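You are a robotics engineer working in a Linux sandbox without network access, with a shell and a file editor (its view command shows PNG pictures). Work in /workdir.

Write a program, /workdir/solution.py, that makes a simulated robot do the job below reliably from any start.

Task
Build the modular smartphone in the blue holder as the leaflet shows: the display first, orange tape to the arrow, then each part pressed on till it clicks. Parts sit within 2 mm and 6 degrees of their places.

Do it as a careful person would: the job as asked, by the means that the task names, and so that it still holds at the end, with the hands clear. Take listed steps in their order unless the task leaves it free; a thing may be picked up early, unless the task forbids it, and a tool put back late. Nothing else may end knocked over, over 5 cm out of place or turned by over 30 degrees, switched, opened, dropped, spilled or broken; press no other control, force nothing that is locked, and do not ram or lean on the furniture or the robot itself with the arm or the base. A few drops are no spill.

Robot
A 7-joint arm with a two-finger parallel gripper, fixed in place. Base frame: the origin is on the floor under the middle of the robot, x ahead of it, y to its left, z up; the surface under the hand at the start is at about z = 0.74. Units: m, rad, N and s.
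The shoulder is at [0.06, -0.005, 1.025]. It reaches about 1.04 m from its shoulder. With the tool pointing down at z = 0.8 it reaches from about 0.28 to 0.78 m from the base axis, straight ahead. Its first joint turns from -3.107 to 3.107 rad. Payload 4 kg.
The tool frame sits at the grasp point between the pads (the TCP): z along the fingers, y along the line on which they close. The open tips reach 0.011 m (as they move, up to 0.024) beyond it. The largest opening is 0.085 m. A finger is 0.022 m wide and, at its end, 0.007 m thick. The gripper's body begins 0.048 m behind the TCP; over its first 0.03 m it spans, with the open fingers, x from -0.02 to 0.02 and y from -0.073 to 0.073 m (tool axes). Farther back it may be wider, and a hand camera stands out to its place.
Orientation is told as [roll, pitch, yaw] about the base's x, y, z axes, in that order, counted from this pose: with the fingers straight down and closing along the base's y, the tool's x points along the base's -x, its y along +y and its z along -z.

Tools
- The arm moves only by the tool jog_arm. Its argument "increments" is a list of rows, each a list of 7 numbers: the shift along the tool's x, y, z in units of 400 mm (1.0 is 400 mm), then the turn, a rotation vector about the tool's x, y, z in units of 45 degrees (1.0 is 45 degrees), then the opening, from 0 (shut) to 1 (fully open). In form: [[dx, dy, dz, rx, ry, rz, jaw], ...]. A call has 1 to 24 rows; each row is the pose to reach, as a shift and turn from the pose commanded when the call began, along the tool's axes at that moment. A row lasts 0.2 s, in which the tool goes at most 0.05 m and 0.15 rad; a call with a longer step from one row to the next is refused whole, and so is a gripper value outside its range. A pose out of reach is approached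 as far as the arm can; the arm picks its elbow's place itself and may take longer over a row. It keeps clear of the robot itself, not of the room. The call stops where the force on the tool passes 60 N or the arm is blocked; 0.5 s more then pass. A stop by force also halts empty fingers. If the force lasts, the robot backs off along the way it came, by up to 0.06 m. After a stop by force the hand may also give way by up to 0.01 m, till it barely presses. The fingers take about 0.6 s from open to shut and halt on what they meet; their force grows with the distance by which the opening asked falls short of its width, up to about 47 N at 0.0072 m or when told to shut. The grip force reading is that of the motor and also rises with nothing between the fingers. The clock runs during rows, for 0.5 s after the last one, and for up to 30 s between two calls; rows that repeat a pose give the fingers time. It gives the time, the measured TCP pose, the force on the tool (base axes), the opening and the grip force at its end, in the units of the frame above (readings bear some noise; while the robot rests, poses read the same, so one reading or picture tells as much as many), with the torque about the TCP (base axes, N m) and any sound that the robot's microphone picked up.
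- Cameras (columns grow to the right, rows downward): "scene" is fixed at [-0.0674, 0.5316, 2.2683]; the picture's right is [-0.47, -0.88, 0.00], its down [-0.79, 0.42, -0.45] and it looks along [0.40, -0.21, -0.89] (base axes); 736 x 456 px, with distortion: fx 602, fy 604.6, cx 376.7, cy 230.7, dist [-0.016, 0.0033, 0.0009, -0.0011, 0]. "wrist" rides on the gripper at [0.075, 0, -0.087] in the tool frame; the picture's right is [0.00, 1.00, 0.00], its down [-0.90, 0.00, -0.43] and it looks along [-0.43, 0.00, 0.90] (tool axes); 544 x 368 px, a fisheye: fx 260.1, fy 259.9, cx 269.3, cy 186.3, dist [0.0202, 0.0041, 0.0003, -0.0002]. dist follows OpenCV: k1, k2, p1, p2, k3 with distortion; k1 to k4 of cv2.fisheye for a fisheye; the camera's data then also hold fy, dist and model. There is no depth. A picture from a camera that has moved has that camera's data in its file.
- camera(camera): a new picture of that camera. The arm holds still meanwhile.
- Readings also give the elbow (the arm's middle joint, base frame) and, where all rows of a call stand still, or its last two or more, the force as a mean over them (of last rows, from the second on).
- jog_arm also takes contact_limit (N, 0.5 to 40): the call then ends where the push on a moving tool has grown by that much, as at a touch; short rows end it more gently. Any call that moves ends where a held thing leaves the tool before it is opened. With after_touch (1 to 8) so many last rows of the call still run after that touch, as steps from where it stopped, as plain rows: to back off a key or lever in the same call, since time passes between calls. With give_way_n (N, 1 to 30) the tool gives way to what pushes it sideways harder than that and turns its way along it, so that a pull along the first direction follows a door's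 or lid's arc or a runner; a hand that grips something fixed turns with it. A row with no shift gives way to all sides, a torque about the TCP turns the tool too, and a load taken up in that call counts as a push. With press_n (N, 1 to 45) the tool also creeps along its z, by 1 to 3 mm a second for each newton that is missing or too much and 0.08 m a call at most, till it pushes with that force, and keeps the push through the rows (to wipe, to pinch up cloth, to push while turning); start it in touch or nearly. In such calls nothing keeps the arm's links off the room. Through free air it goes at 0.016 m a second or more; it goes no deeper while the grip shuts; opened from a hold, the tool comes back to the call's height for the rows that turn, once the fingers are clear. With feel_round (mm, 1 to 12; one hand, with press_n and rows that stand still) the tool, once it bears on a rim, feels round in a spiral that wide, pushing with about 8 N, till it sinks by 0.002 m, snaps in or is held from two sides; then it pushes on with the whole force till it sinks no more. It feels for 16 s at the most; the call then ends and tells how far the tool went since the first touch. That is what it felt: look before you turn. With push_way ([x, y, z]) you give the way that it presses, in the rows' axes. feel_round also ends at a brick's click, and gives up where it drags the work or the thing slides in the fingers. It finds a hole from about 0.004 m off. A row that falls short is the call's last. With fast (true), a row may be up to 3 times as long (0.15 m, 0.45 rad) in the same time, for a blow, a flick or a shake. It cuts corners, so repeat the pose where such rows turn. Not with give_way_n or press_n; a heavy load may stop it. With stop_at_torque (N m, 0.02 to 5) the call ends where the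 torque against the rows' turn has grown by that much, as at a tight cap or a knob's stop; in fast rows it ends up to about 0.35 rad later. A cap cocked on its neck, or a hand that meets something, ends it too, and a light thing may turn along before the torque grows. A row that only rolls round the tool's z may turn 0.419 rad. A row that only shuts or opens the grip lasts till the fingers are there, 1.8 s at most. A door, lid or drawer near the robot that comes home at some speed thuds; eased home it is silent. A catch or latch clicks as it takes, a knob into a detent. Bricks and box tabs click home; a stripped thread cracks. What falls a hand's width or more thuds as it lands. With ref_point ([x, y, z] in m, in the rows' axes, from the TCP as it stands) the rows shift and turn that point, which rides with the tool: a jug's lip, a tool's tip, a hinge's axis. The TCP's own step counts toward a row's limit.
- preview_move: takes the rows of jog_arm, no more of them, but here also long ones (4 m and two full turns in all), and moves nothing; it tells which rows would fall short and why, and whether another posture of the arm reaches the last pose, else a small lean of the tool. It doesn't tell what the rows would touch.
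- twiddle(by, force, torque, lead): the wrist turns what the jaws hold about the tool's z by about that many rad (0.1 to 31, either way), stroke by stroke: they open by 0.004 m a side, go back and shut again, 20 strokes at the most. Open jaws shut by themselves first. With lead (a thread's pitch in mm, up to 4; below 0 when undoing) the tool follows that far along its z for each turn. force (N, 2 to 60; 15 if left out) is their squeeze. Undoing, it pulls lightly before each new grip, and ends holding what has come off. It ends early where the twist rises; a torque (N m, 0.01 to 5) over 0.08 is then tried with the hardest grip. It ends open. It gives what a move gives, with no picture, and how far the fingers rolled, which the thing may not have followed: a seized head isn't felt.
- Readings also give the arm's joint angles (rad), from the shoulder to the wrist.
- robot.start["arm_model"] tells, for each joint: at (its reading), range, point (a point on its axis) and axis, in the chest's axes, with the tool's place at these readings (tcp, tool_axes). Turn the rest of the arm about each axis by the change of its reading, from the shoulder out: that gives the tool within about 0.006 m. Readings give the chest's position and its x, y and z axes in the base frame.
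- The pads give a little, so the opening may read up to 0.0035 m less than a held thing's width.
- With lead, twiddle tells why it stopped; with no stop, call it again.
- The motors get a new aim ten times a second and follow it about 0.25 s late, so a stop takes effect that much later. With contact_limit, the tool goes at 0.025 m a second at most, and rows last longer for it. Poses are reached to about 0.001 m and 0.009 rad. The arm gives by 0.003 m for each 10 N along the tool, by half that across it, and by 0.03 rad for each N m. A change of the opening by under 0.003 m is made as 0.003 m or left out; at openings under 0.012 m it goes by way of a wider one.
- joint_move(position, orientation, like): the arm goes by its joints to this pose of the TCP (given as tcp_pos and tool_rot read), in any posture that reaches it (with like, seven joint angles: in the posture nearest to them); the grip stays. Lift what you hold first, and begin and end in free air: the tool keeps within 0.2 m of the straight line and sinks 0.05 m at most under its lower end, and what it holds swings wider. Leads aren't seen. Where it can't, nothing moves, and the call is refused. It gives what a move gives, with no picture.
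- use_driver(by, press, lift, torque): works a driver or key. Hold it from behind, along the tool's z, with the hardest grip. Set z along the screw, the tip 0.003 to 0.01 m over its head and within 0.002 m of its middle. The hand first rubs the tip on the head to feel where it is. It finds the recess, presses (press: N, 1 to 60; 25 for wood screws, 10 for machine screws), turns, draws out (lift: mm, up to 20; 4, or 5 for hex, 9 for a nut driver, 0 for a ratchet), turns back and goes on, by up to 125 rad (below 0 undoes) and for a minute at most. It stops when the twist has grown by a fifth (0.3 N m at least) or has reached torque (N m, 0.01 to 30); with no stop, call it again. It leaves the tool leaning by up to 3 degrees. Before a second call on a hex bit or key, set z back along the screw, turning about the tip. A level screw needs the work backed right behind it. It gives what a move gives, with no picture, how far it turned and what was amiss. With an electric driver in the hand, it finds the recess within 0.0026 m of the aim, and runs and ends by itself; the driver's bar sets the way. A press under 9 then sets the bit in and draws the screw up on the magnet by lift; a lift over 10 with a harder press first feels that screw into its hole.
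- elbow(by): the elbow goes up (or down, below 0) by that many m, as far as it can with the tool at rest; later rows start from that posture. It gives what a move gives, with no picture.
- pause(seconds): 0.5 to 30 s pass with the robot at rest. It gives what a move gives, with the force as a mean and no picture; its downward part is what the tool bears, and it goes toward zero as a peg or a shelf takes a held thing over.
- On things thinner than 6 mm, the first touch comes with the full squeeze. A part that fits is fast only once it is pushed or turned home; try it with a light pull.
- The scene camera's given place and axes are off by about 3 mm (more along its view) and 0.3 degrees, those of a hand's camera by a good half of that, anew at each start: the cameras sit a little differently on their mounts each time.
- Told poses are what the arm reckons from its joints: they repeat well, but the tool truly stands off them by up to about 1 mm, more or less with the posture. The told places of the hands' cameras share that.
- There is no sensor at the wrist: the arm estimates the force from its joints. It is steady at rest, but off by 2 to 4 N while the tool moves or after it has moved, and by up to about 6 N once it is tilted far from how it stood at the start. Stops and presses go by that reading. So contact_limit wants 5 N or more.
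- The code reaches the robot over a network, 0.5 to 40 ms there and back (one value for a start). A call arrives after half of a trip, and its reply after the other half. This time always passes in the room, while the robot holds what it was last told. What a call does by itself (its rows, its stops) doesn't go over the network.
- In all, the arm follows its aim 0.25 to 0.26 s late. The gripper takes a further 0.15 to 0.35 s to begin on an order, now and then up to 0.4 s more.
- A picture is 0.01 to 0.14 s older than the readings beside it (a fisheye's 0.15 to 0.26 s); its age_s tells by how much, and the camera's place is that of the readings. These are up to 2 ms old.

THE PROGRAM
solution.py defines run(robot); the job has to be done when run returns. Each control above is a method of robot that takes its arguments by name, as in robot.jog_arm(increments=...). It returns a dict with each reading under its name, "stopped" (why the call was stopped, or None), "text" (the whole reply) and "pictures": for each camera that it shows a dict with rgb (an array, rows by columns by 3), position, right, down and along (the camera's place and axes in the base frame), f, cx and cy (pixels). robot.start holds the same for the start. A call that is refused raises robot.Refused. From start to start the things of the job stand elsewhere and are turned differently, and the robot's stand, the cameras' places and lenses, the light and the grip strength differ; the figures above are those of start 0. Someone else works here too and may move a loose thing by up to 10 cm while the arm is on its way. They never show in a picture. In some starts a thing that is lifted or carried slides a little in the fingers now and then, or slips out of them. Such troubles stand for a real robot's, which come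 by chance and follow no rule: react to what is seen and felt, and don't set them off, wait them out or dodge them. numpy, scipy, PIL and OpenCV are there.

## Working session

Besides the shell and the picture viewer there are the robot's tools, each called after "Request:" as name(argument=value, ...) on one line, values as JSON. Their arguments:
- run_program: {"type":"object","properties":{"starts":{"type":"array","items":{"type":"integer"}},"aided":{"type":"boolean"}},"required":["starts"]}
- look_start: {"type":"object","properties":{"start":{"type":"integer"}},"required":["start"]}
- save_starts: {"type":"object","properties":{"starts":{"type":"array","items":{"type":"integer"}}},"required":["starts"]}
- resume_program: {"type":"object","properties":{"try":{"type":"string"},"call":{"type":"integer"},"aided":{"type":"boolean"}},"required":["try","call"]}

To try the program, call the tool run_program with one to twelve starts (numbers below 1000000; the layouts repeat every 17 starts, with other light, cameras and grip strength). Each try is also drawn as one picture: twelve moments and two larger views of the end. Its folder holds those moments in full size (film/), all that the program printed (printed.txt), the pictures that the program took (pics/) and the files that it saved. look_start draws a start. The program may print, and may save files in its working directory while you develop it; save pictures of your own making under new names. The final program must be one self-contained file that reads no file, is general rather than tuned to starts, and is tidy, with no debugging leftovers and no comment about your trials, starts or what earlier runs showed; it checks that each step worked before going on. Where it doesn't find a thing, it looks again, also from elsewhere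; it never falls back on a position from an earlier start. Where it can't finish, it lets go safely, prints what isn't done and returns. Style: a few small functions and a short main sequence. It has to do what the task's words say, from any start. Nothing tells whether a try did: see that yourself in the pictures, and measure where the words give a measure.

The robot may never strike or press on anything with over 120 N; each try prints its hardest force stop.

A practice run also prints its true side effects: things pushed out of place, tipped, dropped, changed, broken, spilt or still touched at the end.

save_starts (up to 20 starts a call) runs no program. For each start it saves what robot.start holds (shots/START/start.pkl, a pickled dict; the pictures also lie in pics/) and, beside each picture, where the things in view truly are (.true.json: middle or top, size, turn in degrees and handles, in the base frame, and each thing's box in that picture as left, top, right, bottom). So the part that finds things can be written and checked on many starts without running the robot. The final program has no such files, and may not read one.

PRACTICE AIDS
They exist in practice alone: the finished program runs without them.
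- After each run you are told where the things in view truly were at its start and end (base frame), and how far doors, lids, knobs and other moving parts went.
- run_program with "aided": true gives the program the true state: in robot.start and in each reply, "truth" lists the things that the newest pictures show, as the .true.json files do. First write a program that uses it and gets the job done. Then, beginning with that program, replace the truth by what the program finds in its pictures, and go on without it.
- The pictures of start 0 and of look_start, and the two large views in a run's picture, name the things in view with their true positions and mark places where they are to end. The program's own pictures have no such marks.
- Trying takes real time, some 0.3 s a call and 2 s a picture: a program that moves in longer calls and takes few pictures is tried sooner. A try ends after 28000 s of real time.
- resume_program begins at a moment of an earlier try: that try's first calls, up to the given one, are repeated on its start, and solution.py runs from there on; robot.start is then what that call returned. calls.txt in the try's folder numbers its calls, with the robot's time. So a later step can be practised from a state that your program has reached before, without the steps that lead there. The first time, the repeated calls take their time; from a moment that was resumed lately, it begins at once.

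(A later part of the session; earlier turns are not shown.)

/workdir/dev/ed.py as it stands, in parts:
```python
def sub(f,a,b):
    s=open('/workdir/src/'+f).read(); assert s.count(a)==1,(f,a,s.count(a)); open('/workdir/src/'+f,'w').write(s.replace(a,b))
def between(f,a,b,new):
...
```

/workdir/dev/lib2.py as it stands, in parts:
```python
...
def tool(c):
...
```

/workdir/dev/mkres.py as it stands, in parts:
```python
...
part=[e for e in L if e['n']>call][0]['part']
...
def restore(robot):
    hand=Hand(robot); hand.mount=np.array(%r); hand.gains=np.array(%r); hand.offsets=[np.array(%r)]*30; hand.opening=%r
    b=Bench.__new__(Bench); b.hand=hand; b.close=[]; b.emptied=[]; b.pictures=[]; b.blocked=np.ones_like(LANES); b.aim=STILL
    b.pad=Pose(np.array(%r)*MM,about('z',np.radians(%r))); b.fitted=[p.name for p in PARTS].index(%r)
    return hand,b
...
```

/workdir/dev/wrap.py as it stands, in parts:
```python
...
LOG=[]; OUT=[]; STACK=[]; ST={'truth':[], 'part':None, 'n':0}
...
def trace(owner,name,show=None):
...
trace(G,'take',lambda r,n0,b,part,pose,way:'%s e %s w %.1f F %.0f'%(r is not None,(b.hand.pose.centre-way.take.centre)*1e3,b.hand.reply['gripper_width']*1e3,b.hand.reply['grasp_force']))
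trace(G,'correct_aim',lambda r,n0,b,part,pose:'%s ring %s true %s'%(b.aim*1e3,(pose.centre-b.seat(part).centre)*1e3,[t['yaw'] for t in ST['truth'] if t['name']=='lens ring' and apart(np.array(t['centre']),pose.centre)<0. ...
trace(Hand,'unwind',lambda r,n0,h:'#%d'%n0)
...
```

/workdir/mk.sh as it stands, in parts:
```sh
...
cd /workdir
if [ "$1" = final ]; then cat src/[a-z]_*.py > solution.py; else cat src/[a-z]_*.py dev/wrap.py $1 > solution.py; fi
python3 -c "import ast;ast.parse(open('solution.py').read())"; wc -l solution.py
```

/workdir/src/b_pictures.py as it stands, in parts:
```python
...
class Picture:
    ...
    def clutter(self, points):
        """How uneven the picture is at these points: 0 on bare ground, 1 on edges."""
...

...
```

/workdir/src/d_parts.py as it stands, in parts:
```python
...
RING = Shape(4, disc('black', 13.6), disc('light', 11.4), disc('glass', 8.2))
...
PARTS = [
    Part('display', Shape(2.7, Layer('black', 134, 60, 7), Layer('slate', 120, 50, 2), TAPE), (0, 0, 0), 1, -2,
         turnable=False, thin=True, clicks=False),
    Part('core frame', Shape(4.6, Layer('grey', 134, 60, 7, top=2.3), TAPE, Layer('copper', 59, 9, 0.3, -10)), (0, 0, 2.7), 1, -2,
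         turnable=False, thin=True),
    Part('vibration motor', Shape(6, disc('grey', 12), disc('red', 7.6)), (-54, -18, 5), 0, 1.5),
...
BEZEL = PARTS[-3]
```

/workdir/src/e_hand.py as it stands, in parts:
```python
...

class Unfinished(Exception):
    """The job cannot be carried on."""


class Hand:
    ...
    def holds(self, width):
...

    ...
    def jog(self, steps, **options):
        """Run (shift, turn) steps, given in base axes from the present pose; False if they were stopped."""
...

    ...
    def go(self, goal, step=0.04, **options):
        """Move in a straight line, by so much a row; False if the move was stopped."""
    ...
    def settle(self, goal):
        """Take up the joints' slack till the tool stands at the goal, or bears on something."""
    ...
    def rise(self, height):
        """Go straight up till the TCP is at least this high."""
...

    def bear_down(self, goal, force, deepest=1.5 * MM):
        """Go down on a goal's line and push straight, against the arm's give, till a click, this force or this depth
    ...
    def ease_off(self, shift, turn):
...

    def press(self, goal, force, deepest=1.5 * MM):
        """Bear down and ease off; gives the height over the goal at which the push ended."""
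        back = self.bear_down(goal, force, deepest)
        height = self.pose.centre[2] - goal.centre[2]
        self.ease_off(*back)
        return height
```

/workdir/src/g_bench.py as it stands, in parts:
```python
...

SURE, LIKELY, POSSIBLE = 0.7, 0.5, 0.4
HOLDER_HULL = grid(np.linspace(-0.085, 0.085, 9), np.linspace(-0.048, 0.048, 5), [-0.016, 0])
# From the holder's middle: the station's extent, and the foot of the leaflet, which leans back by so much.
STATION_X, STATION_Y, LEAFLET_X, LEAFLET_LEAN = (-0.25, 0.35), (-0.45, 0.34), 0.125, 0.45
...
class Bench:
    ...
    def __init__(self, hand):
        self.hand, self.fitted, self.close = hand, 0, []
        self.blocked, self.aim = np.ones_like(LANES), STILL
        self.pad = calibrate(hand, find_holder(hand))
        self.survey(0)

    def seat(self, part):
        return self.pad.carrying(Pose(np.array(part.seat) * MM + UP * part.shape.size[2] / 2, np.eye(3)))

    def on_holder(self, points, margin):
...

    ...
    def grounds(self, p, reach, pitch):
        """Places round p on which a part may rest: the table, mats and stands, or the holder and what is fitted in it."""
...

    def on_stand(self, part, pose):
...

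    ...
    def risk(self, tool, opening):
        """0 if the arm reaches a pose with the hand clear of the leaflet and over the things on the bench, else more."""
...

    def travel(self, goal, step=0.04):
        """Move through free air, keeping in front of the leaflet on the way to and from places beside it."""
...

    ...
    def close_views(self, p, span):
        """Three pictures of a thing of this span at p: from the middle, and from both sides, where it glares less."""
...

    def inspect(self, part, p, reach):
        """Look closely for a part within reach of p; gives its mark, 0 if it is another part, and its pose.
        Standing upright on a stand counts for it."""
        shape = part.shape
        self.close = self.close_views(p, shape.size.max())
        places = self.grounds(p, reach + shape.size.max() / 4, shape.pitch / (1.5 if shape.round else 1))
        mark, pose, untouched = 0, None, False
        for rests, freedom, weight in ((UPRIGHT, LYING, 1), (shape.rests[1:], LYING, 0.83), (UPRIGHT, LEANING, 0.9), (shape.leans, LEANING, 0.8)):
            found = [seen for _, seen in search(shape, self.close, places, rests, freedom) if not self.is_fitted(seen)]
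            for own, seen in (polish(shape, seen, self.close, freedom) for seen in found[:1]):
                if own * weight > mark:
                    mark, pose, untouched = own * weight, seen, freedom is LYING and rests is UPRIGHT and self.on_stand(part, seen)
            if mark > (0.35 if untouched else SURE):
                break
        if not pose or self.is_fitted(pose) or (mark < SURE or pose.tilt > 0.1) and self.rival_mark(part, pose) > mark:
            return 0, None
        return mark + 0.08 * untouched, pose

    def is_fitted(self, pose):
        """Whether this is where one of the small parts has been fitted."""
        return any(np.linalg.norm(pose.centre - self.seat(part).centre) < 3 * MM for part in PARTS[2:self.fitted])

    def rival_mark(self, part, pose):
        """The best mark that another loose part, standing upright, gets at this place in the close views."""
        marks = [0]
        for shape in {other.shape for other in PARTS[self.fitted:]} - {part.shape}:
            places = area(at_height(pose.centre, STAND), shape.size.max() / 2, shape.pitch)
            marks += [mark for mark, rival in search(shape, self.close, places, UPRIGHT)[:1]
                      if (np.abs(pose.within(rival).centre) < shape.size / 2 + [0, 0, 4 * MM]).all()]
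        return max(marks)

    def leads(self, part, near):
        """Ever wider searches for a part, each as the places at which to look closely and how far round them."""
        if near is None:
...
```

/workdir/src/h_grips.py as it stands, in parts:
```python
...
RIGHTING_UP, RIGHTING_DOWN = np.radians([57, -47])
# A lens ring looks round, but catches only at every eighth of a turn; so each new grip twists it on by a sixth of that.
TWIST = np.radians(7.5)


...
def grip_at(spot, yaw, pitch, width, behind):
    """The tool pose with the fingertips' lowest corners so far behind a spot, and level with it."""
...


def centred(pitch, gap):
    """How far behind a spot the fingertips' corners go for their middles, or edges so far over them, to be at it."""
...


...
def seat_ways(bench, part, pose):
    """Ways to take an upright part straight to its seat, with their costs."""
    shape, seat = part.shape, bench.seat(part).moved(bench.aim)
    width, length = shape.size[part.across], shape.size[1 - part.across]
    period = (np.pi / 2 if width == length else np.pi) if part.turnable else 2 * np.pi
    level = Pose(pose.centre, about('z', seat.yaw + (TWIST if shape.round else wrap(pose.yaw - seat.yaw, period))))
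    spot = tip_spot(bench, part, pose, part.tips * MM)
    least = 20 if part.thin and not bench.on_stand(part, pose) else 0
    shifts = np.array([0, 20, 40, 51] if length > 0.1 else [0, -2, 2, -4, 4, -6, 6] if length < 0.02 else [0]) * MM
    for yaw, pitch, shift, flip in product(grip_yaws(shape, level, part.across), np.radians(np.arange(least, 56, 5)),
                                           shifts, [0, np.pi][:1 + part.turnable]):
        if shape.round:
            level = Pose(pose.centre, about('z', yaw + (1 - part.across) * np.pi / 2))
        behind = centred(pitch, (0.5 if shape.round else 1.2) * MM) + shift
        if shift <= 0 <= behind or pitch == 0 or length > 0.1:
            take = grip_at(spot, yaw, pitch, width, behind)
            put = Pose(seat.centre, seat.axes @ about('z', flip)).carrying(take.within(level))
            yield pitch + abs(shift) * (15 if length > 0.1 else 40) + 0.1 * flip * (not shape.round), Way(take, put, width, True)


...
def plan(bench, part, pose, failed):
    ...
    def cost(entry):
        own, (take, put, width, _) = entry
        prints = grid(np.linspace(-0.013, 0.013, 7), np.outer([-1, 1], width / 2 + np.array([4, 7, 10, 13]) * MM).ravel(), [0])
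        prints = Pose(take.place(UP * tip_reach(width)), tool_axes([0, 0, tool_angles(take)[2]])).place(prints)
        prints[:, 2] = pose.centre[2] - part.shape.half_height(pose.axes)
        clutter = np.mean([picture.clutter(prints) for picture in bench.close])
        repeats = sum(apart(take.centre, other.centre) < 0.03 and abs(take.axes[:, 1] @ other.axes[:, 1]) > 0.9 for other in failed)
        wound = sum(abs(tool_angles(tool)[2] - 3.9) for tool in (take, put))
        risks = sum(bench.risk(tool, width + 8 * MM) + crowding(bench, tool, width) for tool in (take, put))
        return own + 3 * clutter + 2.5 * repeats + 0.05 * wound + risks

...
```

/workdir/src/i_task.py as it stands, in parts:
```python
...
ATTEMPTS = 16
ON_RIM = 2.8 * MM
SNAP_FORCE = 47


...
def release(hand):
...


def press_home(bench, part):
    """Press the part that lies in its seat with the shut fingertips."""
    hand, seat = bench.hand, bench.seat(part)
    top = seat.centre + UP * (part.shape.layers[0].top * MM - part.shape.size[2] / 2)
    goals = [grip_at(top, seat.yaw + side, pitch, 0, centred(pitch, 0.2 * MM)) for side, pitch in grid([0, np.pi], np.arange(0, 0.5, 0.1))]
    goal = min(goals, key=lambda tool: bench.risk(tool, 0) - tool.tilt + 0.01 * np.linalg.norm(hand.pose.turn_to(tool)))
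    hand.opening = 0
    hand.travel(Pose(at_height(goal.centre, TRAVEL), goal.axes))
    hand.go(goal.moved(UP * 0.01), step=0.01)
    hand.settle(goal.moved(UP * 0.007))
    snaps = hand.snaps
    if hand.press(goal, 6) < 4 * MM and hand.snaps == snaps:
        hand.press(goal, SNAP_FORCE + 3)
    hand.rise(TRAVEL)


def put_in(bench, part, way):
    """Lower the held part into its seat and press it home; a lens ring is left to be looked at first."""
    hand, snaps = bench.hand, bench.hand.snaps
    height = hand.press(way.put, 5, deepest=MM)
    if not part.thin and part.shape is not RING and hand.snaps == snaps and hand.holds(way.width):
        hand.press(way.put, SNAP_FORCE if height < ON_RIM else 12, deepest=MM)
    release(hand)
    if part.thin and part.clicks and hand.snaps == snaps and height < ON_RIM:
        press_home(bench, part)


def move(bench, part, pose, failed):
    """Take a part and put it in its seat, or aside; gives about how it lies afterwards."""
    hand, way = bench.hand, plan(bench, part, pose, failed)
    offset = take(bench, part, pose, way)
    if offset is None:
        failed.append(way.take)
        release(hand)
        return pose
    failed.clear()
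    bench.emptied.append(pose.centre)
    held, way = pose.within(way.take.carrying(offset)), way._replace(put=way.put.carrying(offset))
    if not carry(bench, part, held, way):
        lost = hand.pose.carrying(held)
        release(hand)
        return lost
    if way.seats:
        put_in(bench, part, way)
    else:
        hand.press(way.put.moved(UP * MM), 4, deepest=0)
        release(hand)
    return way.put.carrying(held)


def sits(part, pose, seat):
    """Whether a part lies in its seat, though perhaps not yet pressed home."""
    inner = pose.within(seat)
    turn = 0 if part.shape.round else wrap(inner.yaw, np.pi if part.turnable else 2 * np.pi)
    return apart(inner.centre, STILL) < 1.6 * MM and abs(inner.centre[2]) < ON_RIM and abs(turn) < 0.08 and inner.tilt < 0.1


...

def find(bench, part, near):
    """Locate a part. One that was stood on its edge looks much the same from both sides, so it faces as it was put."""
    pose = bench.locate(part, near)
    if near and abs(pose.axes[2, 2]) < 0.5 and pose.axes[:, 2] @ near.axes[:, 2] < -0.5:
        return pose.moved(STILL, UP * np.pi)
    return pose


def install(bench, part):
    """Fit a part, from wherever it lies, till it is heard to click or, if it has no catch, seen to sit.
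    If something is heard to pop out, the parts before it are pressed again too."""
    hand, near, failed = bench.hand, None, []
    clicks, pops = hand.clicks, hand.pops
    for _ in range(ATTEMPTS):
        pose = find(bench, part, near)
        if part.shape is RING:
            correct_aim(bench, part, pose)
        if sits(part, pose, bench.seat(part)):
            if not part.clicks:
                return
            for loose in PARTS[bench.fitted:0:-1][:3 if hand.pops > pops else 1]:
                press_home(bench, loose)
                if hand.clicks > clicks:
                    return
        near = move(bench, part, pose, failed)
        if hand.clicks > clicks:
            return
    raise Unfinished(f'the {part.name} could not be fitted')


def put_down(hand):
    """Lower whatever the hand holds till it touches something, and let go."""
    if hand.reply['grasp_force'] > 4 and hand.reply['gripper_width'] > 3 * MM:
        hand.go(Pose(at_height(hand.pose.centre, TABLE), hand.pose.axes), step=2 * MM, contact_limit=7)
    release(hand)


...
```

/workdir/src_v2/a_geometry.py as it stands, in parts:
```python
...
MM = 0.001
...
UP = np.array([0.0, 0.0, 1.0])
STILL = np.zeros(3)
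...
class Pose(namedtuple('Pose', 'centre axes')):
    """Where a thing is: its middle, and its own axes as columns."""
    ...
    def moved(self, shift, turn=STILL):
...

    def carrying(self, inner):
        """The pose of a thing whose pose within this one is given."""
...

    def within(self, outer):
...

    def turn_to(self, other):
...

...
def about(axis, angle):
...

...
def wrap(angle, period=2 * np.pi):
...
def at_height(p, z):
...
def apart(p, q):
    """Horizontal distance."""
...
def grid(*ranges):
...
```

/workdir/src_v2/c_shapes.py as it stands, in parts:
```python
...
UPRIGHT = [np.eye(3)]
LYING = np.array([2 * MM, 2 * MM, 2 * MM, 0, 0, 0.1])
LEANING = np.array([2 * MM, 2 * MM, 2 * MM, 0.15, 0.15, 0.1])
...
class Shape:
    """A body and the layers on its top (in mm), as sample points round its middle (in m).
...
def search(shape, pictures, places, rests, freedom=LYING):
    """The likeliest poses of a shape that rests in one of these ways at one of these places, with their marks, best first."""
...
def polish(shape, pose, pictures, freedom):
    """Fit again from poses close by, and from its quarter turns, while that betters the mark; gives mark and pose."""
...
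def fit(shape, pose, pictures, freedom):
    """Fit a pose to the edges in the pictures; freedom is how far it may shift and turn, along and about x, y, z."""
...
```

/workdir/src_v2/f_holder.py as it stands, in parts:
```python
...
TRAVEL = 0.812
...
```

View /workdir/view/a.png

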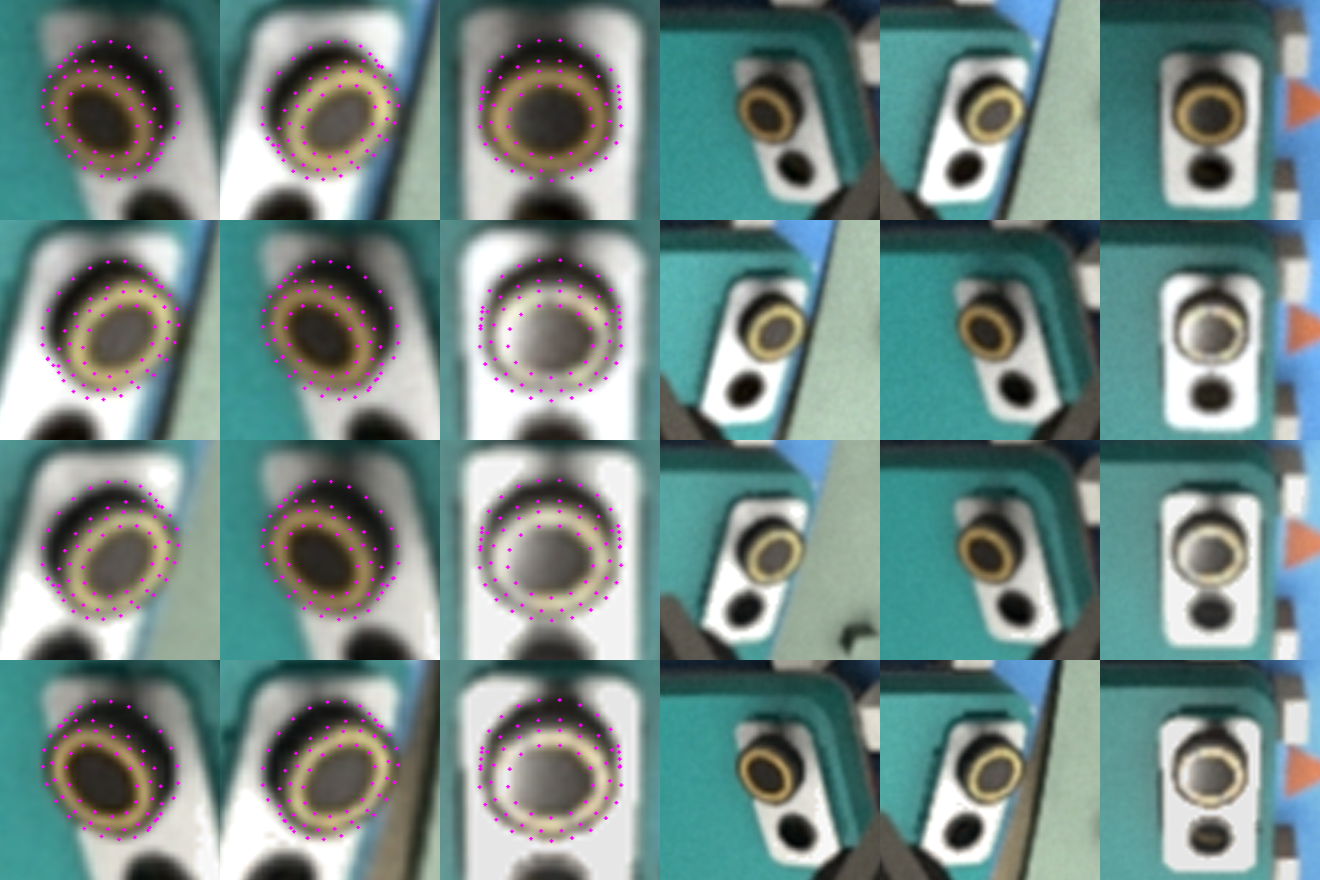

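```bash
cd /workdir && rm -rf src_v3 && cp -r src src_v3 && python - <<'E'
exec(open('dev/ed.py').read())
sub('src/e_hand.py','''        self.ease_off(*back)
        return height
''','''        self.ease_off(*back)
        return height

    def work_in(self, goal, force):
        """Bear down, then rock the tool all round while turning it forth and back, stroke by stroke till a click."""
        snaps, back = self.snaps, self.bear_down(goal, force)
        for stroke, turn in enumerate(np.repeat([1, -1], STROKES) * STROKE_TURN):
            if self.snaps > snaps or self.reply['stopped']:
                break
            leans = about('z', stroke + np.arange(12) * np.pi / 4)[:, 0] * ROCKING * np.r_[0.6, np.ones(9), 0, 0][:, None]
            turns = np.outer(np.minimum(np.arange(1, 13) / 10, 1), UP * turn)
            self.jog([(STILL, rotation) for rotation in (Rot.from_rotvec(leans) * Rot.from_rotvec(turns)).as_rotvec()])
        self.ease_off(*back)
''')
sub('src/e_hand.py','''class Unfinished(Exception):''','''STROKES, STROKE_TURN, ROCKING = 7, 0.21, 0.055


class Unfinished(Exception):''')
sub('src/e_hand.py',"[:, 0] * ROCKING","[:, :, 0] * ROCKING")
sub('src/h_grips.py','''# A lens ring looks round, but catches only at every eighth of a turn; so each new grip twists it on by a sixth of that.
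TWIST = np.radians(7.5)
''','')
sub('src/h_grips.py',"(TWIST if shape.round else wrap(pose.yaw - seat.yaw, period))","(0 if shape.round else wrap(pose.yaw - seat.yaw, period))")
sub('src/h_grips.py',"clutter = np.mean([picture.clutter(prints) for picture in bench.close])","clutter = 0 if bench.on_holder(pose.centre, 0) else np.mean([picture.clutter(prints) for picture in bench.close])")
sub('src/h_grips.py',"bench.seat(part).moved(bench.aim)","bench.seat(part)")
sub('src/g_bench.py','''        return self.pad.carrying(Pose(np.array(part.seat) * MM + UP * part.shape.size[2] / 2, np.eye(3)))
''','''        seat = self.pad.carrying(Pose(np.array(part.seat) * MM + UP * part.shape.size[2] / 2, np.eye(3)))
        return seat.moved(self.bezel_shift) if part.shape is RING else seat
''')
sub('src/g_bench.py',"self.blocked, self.aim =","self.blocked, self.bezel_shift =")
between('src/g_bench.py','    def inspect(self','    def is_fitted(self','''    def inspect(self, part, p, reach):
        """Look closely for a part within reach of p; gives its mark, 0 if it is another part, and its pose.
        Standing upright where it is expected, on a stand or in its seat, counts for it."""
        shape, seat = part.shape, self.seat(part).moved(UP * MM)
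        self.close = self.close_views(p, shape.size.max())
        places = self.grounds(p, reach + shape.size.max() / 4, shape.pitch / (1.5 if shape.round else 1))
        put_in = part.clicks and apart(p, seat.centre) < 3 * MM
        mark, pose, expected = 0, None, False
        for rests, freedom, weight in ((UPRIGHT, LYING, 1), (shape.rests[1:], LYING, 0.83), (UPRIGHT, LEANING, 0.9), (shape.leans, LEANING, 0.8)):
            found = [seen for _, seen in search(shape, self.close, places, rests, freedom) if not self.is_fitted(seen)]
            for own, seen in (polish(shape, seen, self.close, freedom) for seen in found[:1] + [seat] * (put_in and weight == 1)):
                if own * weight > mark:
                    mark, pose = own * weight, seen
                    expected = weight == 1 and (self.on_stand(part, seen) or put_in and self.sits(part, seen))
            if mark > (0.35 if expected else SURE):
                break
        if not pose or self.is_fitted(pose) or (mark < SURE or pose.tilt > 0.1) and self.rival_mark(part, pose) > mark:
            return 0, None
        return mark + 0.08 * expected, pose

    def sits(self, part, pose):
        """Whether a part lies in its seat, though perhaps not yet pressed home."""
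        inner = pose.within(self.seat(part))
        turn = 0 if part.shape.round else wrap(inner.yaw, np.pi if part.turnable else 2 * np.pi)
        return apart(inner.centre, STILL) < 1.6 * MM and abs(inner.centre[2]) < ON_RIM and abs(turn) < 0.08 and inner.tilt < 0.1

    def measure_bezel(self):
        """No ribs guide the lens rings, so their seats go by where the close views show the bezel."""
        seat = self.seat(BEZEL)
        seen = fit(Shape(4, BEZEL.shape.layers[0]), seat, self.close, LYING)
        self.bezel_shift = at_height(seen.centre - seat.centre, 0).clip(-1.2 * MM, 1.2 * MM)

''')
sub('src/g_bench.py','SURE, LIKELY, POSSIBLE = 0.7, 0.5, 0.4\n','SURE, LIKELY, POSSIBLE = 0.7, 0.5, 0.4\nON_RIM = 2.8 * MM\n')
sub('src/i_task.py','ON_RIM = 2.8 * MM\nSNAP_FORCE = 47\n','SNAP_FORCE, RING_FORCE = 47, 32\n')
between('src/i_task.py','def press_home(','def move(','''def press_home(bench, part):
    """Press the part that lies in its seat with the shut fingertips. A lens ring fits its collar closely, so it is worked in."""
    hand, seat, ring = bench.hand, bench.seat(part), part.shape is RING
    top = seat.centre + UP * (part.shape.layers[0].top * MM - part.shape.size[2] / 2)
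    ways = [(np.pi - STROKES * STROKE_TURN / 2, 0)] if ring else grid(seat.yaw + np.array([0, np.pi]), np.arange(0, 0.5, 0.1))
    goal = min((grip_at(top, yaw, pitch, 0, centred(pitch, 0.2 * MM)) for yaw, pitch in ways),
               key=lambda tool: bench.risk(tool, 0) - tool.tilt + 0.01 * np.linalg.norm(hand.pose.turn_to(tool)))
    hand.opening = 0
    hand.travel(Pose(at_height(goal.centre, TRAVEL), goal.axes))
    hand.go(goal.moved(UP * 0.01), step=0.01)
    hand.settle(goal.moved(UP * 0.007))
    snaps = hand.snaps
    if hand.press(goal, 6) < 4 * MM and hand.snaps == snaps:
        if ring:
            hand.work_in(goal, RING_FORCE)
        else:
            hand.press(goal, SNAP_FORCE + 3)
    hand.rise(TRAVEL)


def put_in(bench, part, way):
    """Lower the held part into its seat and press it home, after letting go if it is thin or round and so would slip.
    A lens ring is left to be looked at first."""
    hand, snaps, slips = bench.hand, bench.hand.snaps, part.thin or part.shape.round
    height = hand.press(way.put, 5, deepest=MM)
    if not slips and hand.snaps == snaps and hand.holds(way.width):
        hand.press(way.put, SNAP_FORCE if height < ON_RIM else 12, deepest=MM)
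    release(hand)
    if slips and part.clicks and part.shape is not RING and hand.snaps == snaps and height < ON_RIM:
        press_home(bench, part)


''')
between('src/i_task.py','def sits(','def find(','')
between('src/i_task.py','def install(','def put_down(','''def install(bench, part):
    """Fit a part, from wherever it lies, till it is heard to click or, if it has no catch, seen to sit.
    If something is heard to pop out, the parts before it are pressed again too."""
    hand, near, failed, pressed = bench.hand, None, [], False
    clicks, pops = hand.clicks, hand.pops
    for _ in range(ATTEMPTS):
        near = find(bench, part, near)
        if part.shape is RING and apart(near.centre, bench.seat(part).centre) < 0.01:
            bench.measure_bezel()
        pressed = bench.sits(part, near) and not pressed
        if pressed and not part.clicks:
            return
        if pressed:
            for loose in PARTS[bench.fitted:0:-1][:3 if hand.pops > pops else 1]:
                if hand.clicks <= clicks:
                    press_home(bench, loose)
        else:
            near = move(bench, part, near, failed)
        if hand.clicks > clicks:
            return
    raise Unfinished(f'the {part.name} could not be fitted')


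''')
sub('dev/wrap.py',"trace(G,'correct_aim',","""trace(Bench,'measure_bezel',lambda r,n0,b:'%s'%(b.bezel_shift*1e3))
def show_work(r,n0,h,goal,force):
    L=[e for e in LOG if e['n']>n0 and e['stack'][-1]=='work_in' and len(e['kw'].get('increments',[]))==12]; off=np.mean(h.offsets,0)
    def ring(e):
        T=[t for t in e.get('truth') or [] if t['name']=='lens ring' and apart(np.array(t['centre']),goal.centre)<0.006]
        return '%d/%d'%(T[0]['yaw'],T[0]['tilt']) if T else ''
    return '%d strokes '%len(L)+' '.join('%s%d:%s'%((np.array(e['tcp_pos'])+off-goal.centre)[:2]*1e3,e['wrist_force'][2],ring(e)) for e in L).replace('[ ','[').replace('  ',' ')
trace(Hand,'work_in',show_work)
trace(G,'correct_aim',""")
sub('dev/mkres.py','b.aim=STILL','b.bezel_shift=STILL')
sub('dev/t41.py','b.emptied=[]','b.emptied=[]; b.bezel_shift=STILL')
E
grep -n "aim" dev/t43.py; ./mk.sh; export OMP_NUM_THREADS=1; python dev/t41.py 038_start50 'lens ring.* at \[60' | tail; cat dev/sm.py
```

```text
1320 solution.py
BAD 038_start50 first len #1569 2.8s: 0.31 err [-10.5  -0.7 -14.6] y78 t0/0
BAD 038_start50 first len #1719 3.3s: 0.39 err [ 15.    1.1 -27.5] y-28 t64/0
BAD 038_start50 first len #1864 2.9s: 0.49 err [-0.2 -0.6  0.7] y-6 t0/0
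BAD 038_start50 first len #1927 2.6s: 0.49 err [-1.2 -0.3  0.4] y6 t0/0
BAD 038_start50 first len #1936 2.9s: 0.49 err [-1.4 -0.4  0.6] y-32 t0/0
BAD 038_start50 first len #2006 2.9s: 0.49 err [-0.6 -0.6  0.7] y-87 t0/0
BAD 038_start50 first len #2074 3.0s: 0.47 err [-0.3 -0.7  0.5] y9 t0/0
BAD 038_start50 first len #2083 2.7s: 0.46 err [-0.4 -0.4  0.7] y-55 t0/0
BAD 038_start50 first len #2150 2.6s: 0.48 err [-0.6 -0.5  0.6] y-78 t0/0
28 cases 25 bad
# summary per part: attempts
import sys,glob,re
for d in sorted(glob.glob('/workdir/runs/'+sys.argv[1]+'*')):
    out=[]; 
    for blk in open(d+'/trace.txt').read().split('== ')[1:]:
        name=blk[:blk.index('#')].strip(); n=int(re.search(r'#(\d+)',blk)[1])
        ins=blk.count(' inspect '); tf=blk.count('take False'); cf=blk.count('carry False'); pl=blk.count(' plan '); asd=blk.count('ASIDE'); sv=blk.count('survey'); uw=blk.count('unwind'); pr=len(re.findall(r'press F(47|50)',blk)); f60=blk.count('60 N')
        if pl>1 or ins>1+(name=='display') or sv or uw or pr>1 or f60: out.append('%s#%d(%s)'%(name.replace(' lens','').split()[0],n,' '.join('%s%d'%(k,v) for k,v in dict(ins=ins,plan=pl,tf=tf,cf=cf,aside=asd,surv=sv,unw=uw,hard=pr,F60=f60).items() if v)))
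    print(d.split('/')[-1],' '.join(out))Traceback (most recent call last):
  File "<stdin>", line 2, in <module>
  File "<string>", line 2, in sub
FileNotFoundError: [Errno 2] No such file or directory: '/workdir/src/src/e_hand.py'
```

```bash
cd /workdir && cat dev/ed.py && wc -l src/*.py && cat src/e_hand.py
```

```text
def sub(f,a,b):
    s=open('/workdir/src/'+f).read(); assert s.count(a)==1,(f,a,s.count(a)); open('/workdir/src/'+f,'w').write(s.replace(a,b))
def between(f,a,b,new):
    s=open('/workdir/src/'+f).read(); i=s.index(a); j=s.index(b,i) if b else len(s); open('/workdir/src/'+f,'w').write(s[:i]+new+s[j:])
  113 src/a_geometry.py
  141 src/b_pictures.py
  237 src/c_shapes.py
   42 src/d_parts.py
  142 src/e_hand.py
   84 src/f_holder.py
  198 src/g_bench.py
  114 src/h_grips.py
  175 src/i_task.py
 1246 total
# ---------------------------------------------------------------- the hand

class Unfinished(Exception):
    """The job cannot be carried on."""


class Hand:
    """Moves the tool by base-frame poses, takes pictures, and keeps the latest readings."""

    def __init__(self, robot):
        self.robot, self.reply = robot, robot.start
        self.opening, self.snaps, self.pops = OPEN, 0, 0
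        self.mount, self.gains, self.offsets = np.zeros(6), None, []

    @property
    def pose(self):
        offset = np.mean(self.offsets, 0) if self.offsets else 0
        return Pose(np.array(self.reply['tcp_pos']) + offset, tool_axes(self.reply['tool_rot']))

    @property
    def push(self):
        return self.reply['wrist_force'][2]

    @property
    def clicks(self):
        """How many parts have been heard to snap in and stay in."""
        return self.snaps - self.pops

    def holds(self, width):
        return self.reply['grasp_force'] > 4 and -4 * MM < self.reply['gripper_width'] - width < 1.5 * MM

    def note(self, reply):
        """Keep a reply's readings and count the parts heard to snap in and to pop out; False if its move was stopped."""
        self.reply = {**self.reply, **reply}
        self.snaps += str(reply.get('heard')).count('snap')
        self.pops += str(reply.get('heard')).count('pop')
        return not reply['stopped']

    def look(self):
        self.note(self.robot.pause(seconds=0.5))
        self.note(self.robot.camera(camera='wrist'))
        data = self.reply['pictures']['wrist']
        if self.gains is None:
            self.gains = white_balance(data['rgb'])
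        picture = Picture(data, self.mount, self.gains, self.reply['gripper_width'])
        self.offsets.append(picture.tool.centre - self.reply['tcp_pos'])
        return picture

    def jog(self, steps, **options):
        """Run (shift, turn) steps, given in base axes from the present pose; False if they were stopped."""
        axes = self.pose.axes
        rows = [[*(shift @ axes / 0.4), *(turn @ axes / (np.pi / 4)), self.opening / OPEN] for shift, turn in steps]
        return self.note(self.robot.jog_arm(increments=np.array(rows).tolist(), **options))

    def set_opening(self, opening):
        self.opening = float(np.clip(opening, 0, OPEN))
        self.jog([(STILL, STILL)] * 3)

    def go(self, goal, step=0.04, **options):
        """Move in a straight line, by so much a row; False if the move was stopped."""
        for _ in range(8):
            now = self.pose
            shift, start, swing = goal.centre - now.centre, tool_angles(now), tool_angles(goal) - tool_angles(now)
            count = int(max(np.linalg.norm(shift) / step, np.abs(swing).sum() / 0.14)) + 1
            shares = np.minimum(np.arange(1, min(count + 1, 24) + 1) / count, 1)
            steps = [(shift * s, now.turn_to(Pose(None, tool_axes(start + swing * s)))) for s in shares]
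            if not self.jog(steps, **options):
                return False
            if count <= 24 and np.linalg.norm(goal.centre - self.pose.centre) < 4 * MM and np.abs(self.pose.turn_to(goal)).max() < 0.03:
                return True
        return False

    def unwind(self):
        """Bring the arm into its usual posture, high over the bench."""
        self.rise(0.88)
        self.note(self.robot.joint_move(position=[0.52, 0.12, 1.06], orientation=[0, 0.2, np.pi], like=[0.2, 0.3, 0, 1.2, 0, 1.3, 0]))

    def travel(self, goal, step=0.04):
        """Move through free air. The tool is levelled for a wide turn, lest the wrist flip, and a stuck arm is unwound."""
        for attempt in range(3):
            (_, pitch, yaw), (_, last_pitch, last_yaw) = tool_angles(self.pose), tool_angles(goal)
            stages = [goal]
            if abs(last_yaw - yaw) > 0.35 and max(abs(pitch), abs(last_pitch)) > 0.4:
                middle = at_height((self.pose.centre + goal.centre) / 2, max(self.pose.centre[2], goal.centre[2]))
                middle -= at_height(middle - SHOULDER, 0) * max(0, 1 - 0.66 / apart(middle, SHOULDER))
                stages[:0] = [Pose(middle, tool_axes([0, 0, turn])) for turn in (yaw, last_yaw)]
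            if all(self.go(stage, step) for stage in stages):
                return True
            if 'left the tool' in str(self.reply['stopped']) and self.reply['grasp_force'] < 4:
                break
            if attempt == 1 or not self.reply['stopped']:
                self.unwind()
        return False

    def settle(self, goal):
        """Take up the joints' slack till the tool stands at the goal, or bears on something."""
        rest = self.push
        for _ in range(7):
            shift, turn = (goal.centre - self.pose.centre).clip(-0.02, 0.02), self.pose.turn_to(goal).clip(-0.1, 0.1)
            if np.abs(shift).max() < 0.4 * MM and np.abs(turn).max() < 0.007 or self.push > rest + 7:
                break
            self.jog([(0.8 * shift, 0.6 * turn * (np.abs(turn) > 0.004))])

    def rise(self, height):
        """Go straight up till the TCP is at least this high."""
        now = self.pose
        return now.centre[2] > height - 2 * MM or self.go(Pose(at_height(now.centre, height), now.axes), step=0.012)

    def bear_down(self, goal, force, deepest=1.5 * MM):
        """Go down on a goal's line and push straight, against the arm's give, till a click, this force or this depth
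        under the goal. Gives the step that takes the push off again."""
        arms = [goal.centre - SHOULDER, goal.centre - self.reply['elbow']]
        bends = [np.cross(arm, UP) / 1300 for arm in arms]
        give = sum(np.cross(bend, arm) for bend, arm in zip(bends, arms)) + 0.0003 * UP
        rest, snaps, aim, load = self.push, self.snaps, self.pose.centre[2], 0
        for _ in range(60):
            height, push = self.pose.centre[2], self.push - rest
            if push > force or height < goal.centre[2] - deepest or self.snaps > snaps:
                break
            stride = give[2] * np.clip((force - push) / 3, 2.5, 6)
            aim -= stride
            more = (max(0, (height - aim - stride / 2) / give[2]) if push > 2.5 else 0) - load
            shift = -give * more if load + more else 0.5 * (goal.centre - self.pose.centre)
            load += more
            if not self.jog([(at_height(shift, -stride), -sum(bends) * more)] * 2):
                return STILL, STILL
        if self.snaps > snaps:
            self.jog([(STILL, STILL)] * 3)
        return at_height(give * load, max(self.pose.centre[2] - aim, 0)), sum(bends) * load

    def ease_off(self, shift, turn):
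        if not self.reply['stopped']:
            self.jog([(shift * share, turn * share) for share in (0.3, 0.6, 0.85, 1, 1)])

    def press(self, goal, force, deepest=1.5 * MM):
        """Bear down and ease off; gives the height over the goal at which the push ended."""
        back = self.bear_down(goal, force, deepest)
        height = self.pose.centre[2] - goal.centre[2]
        self.ease_off(*back)
        return height
```

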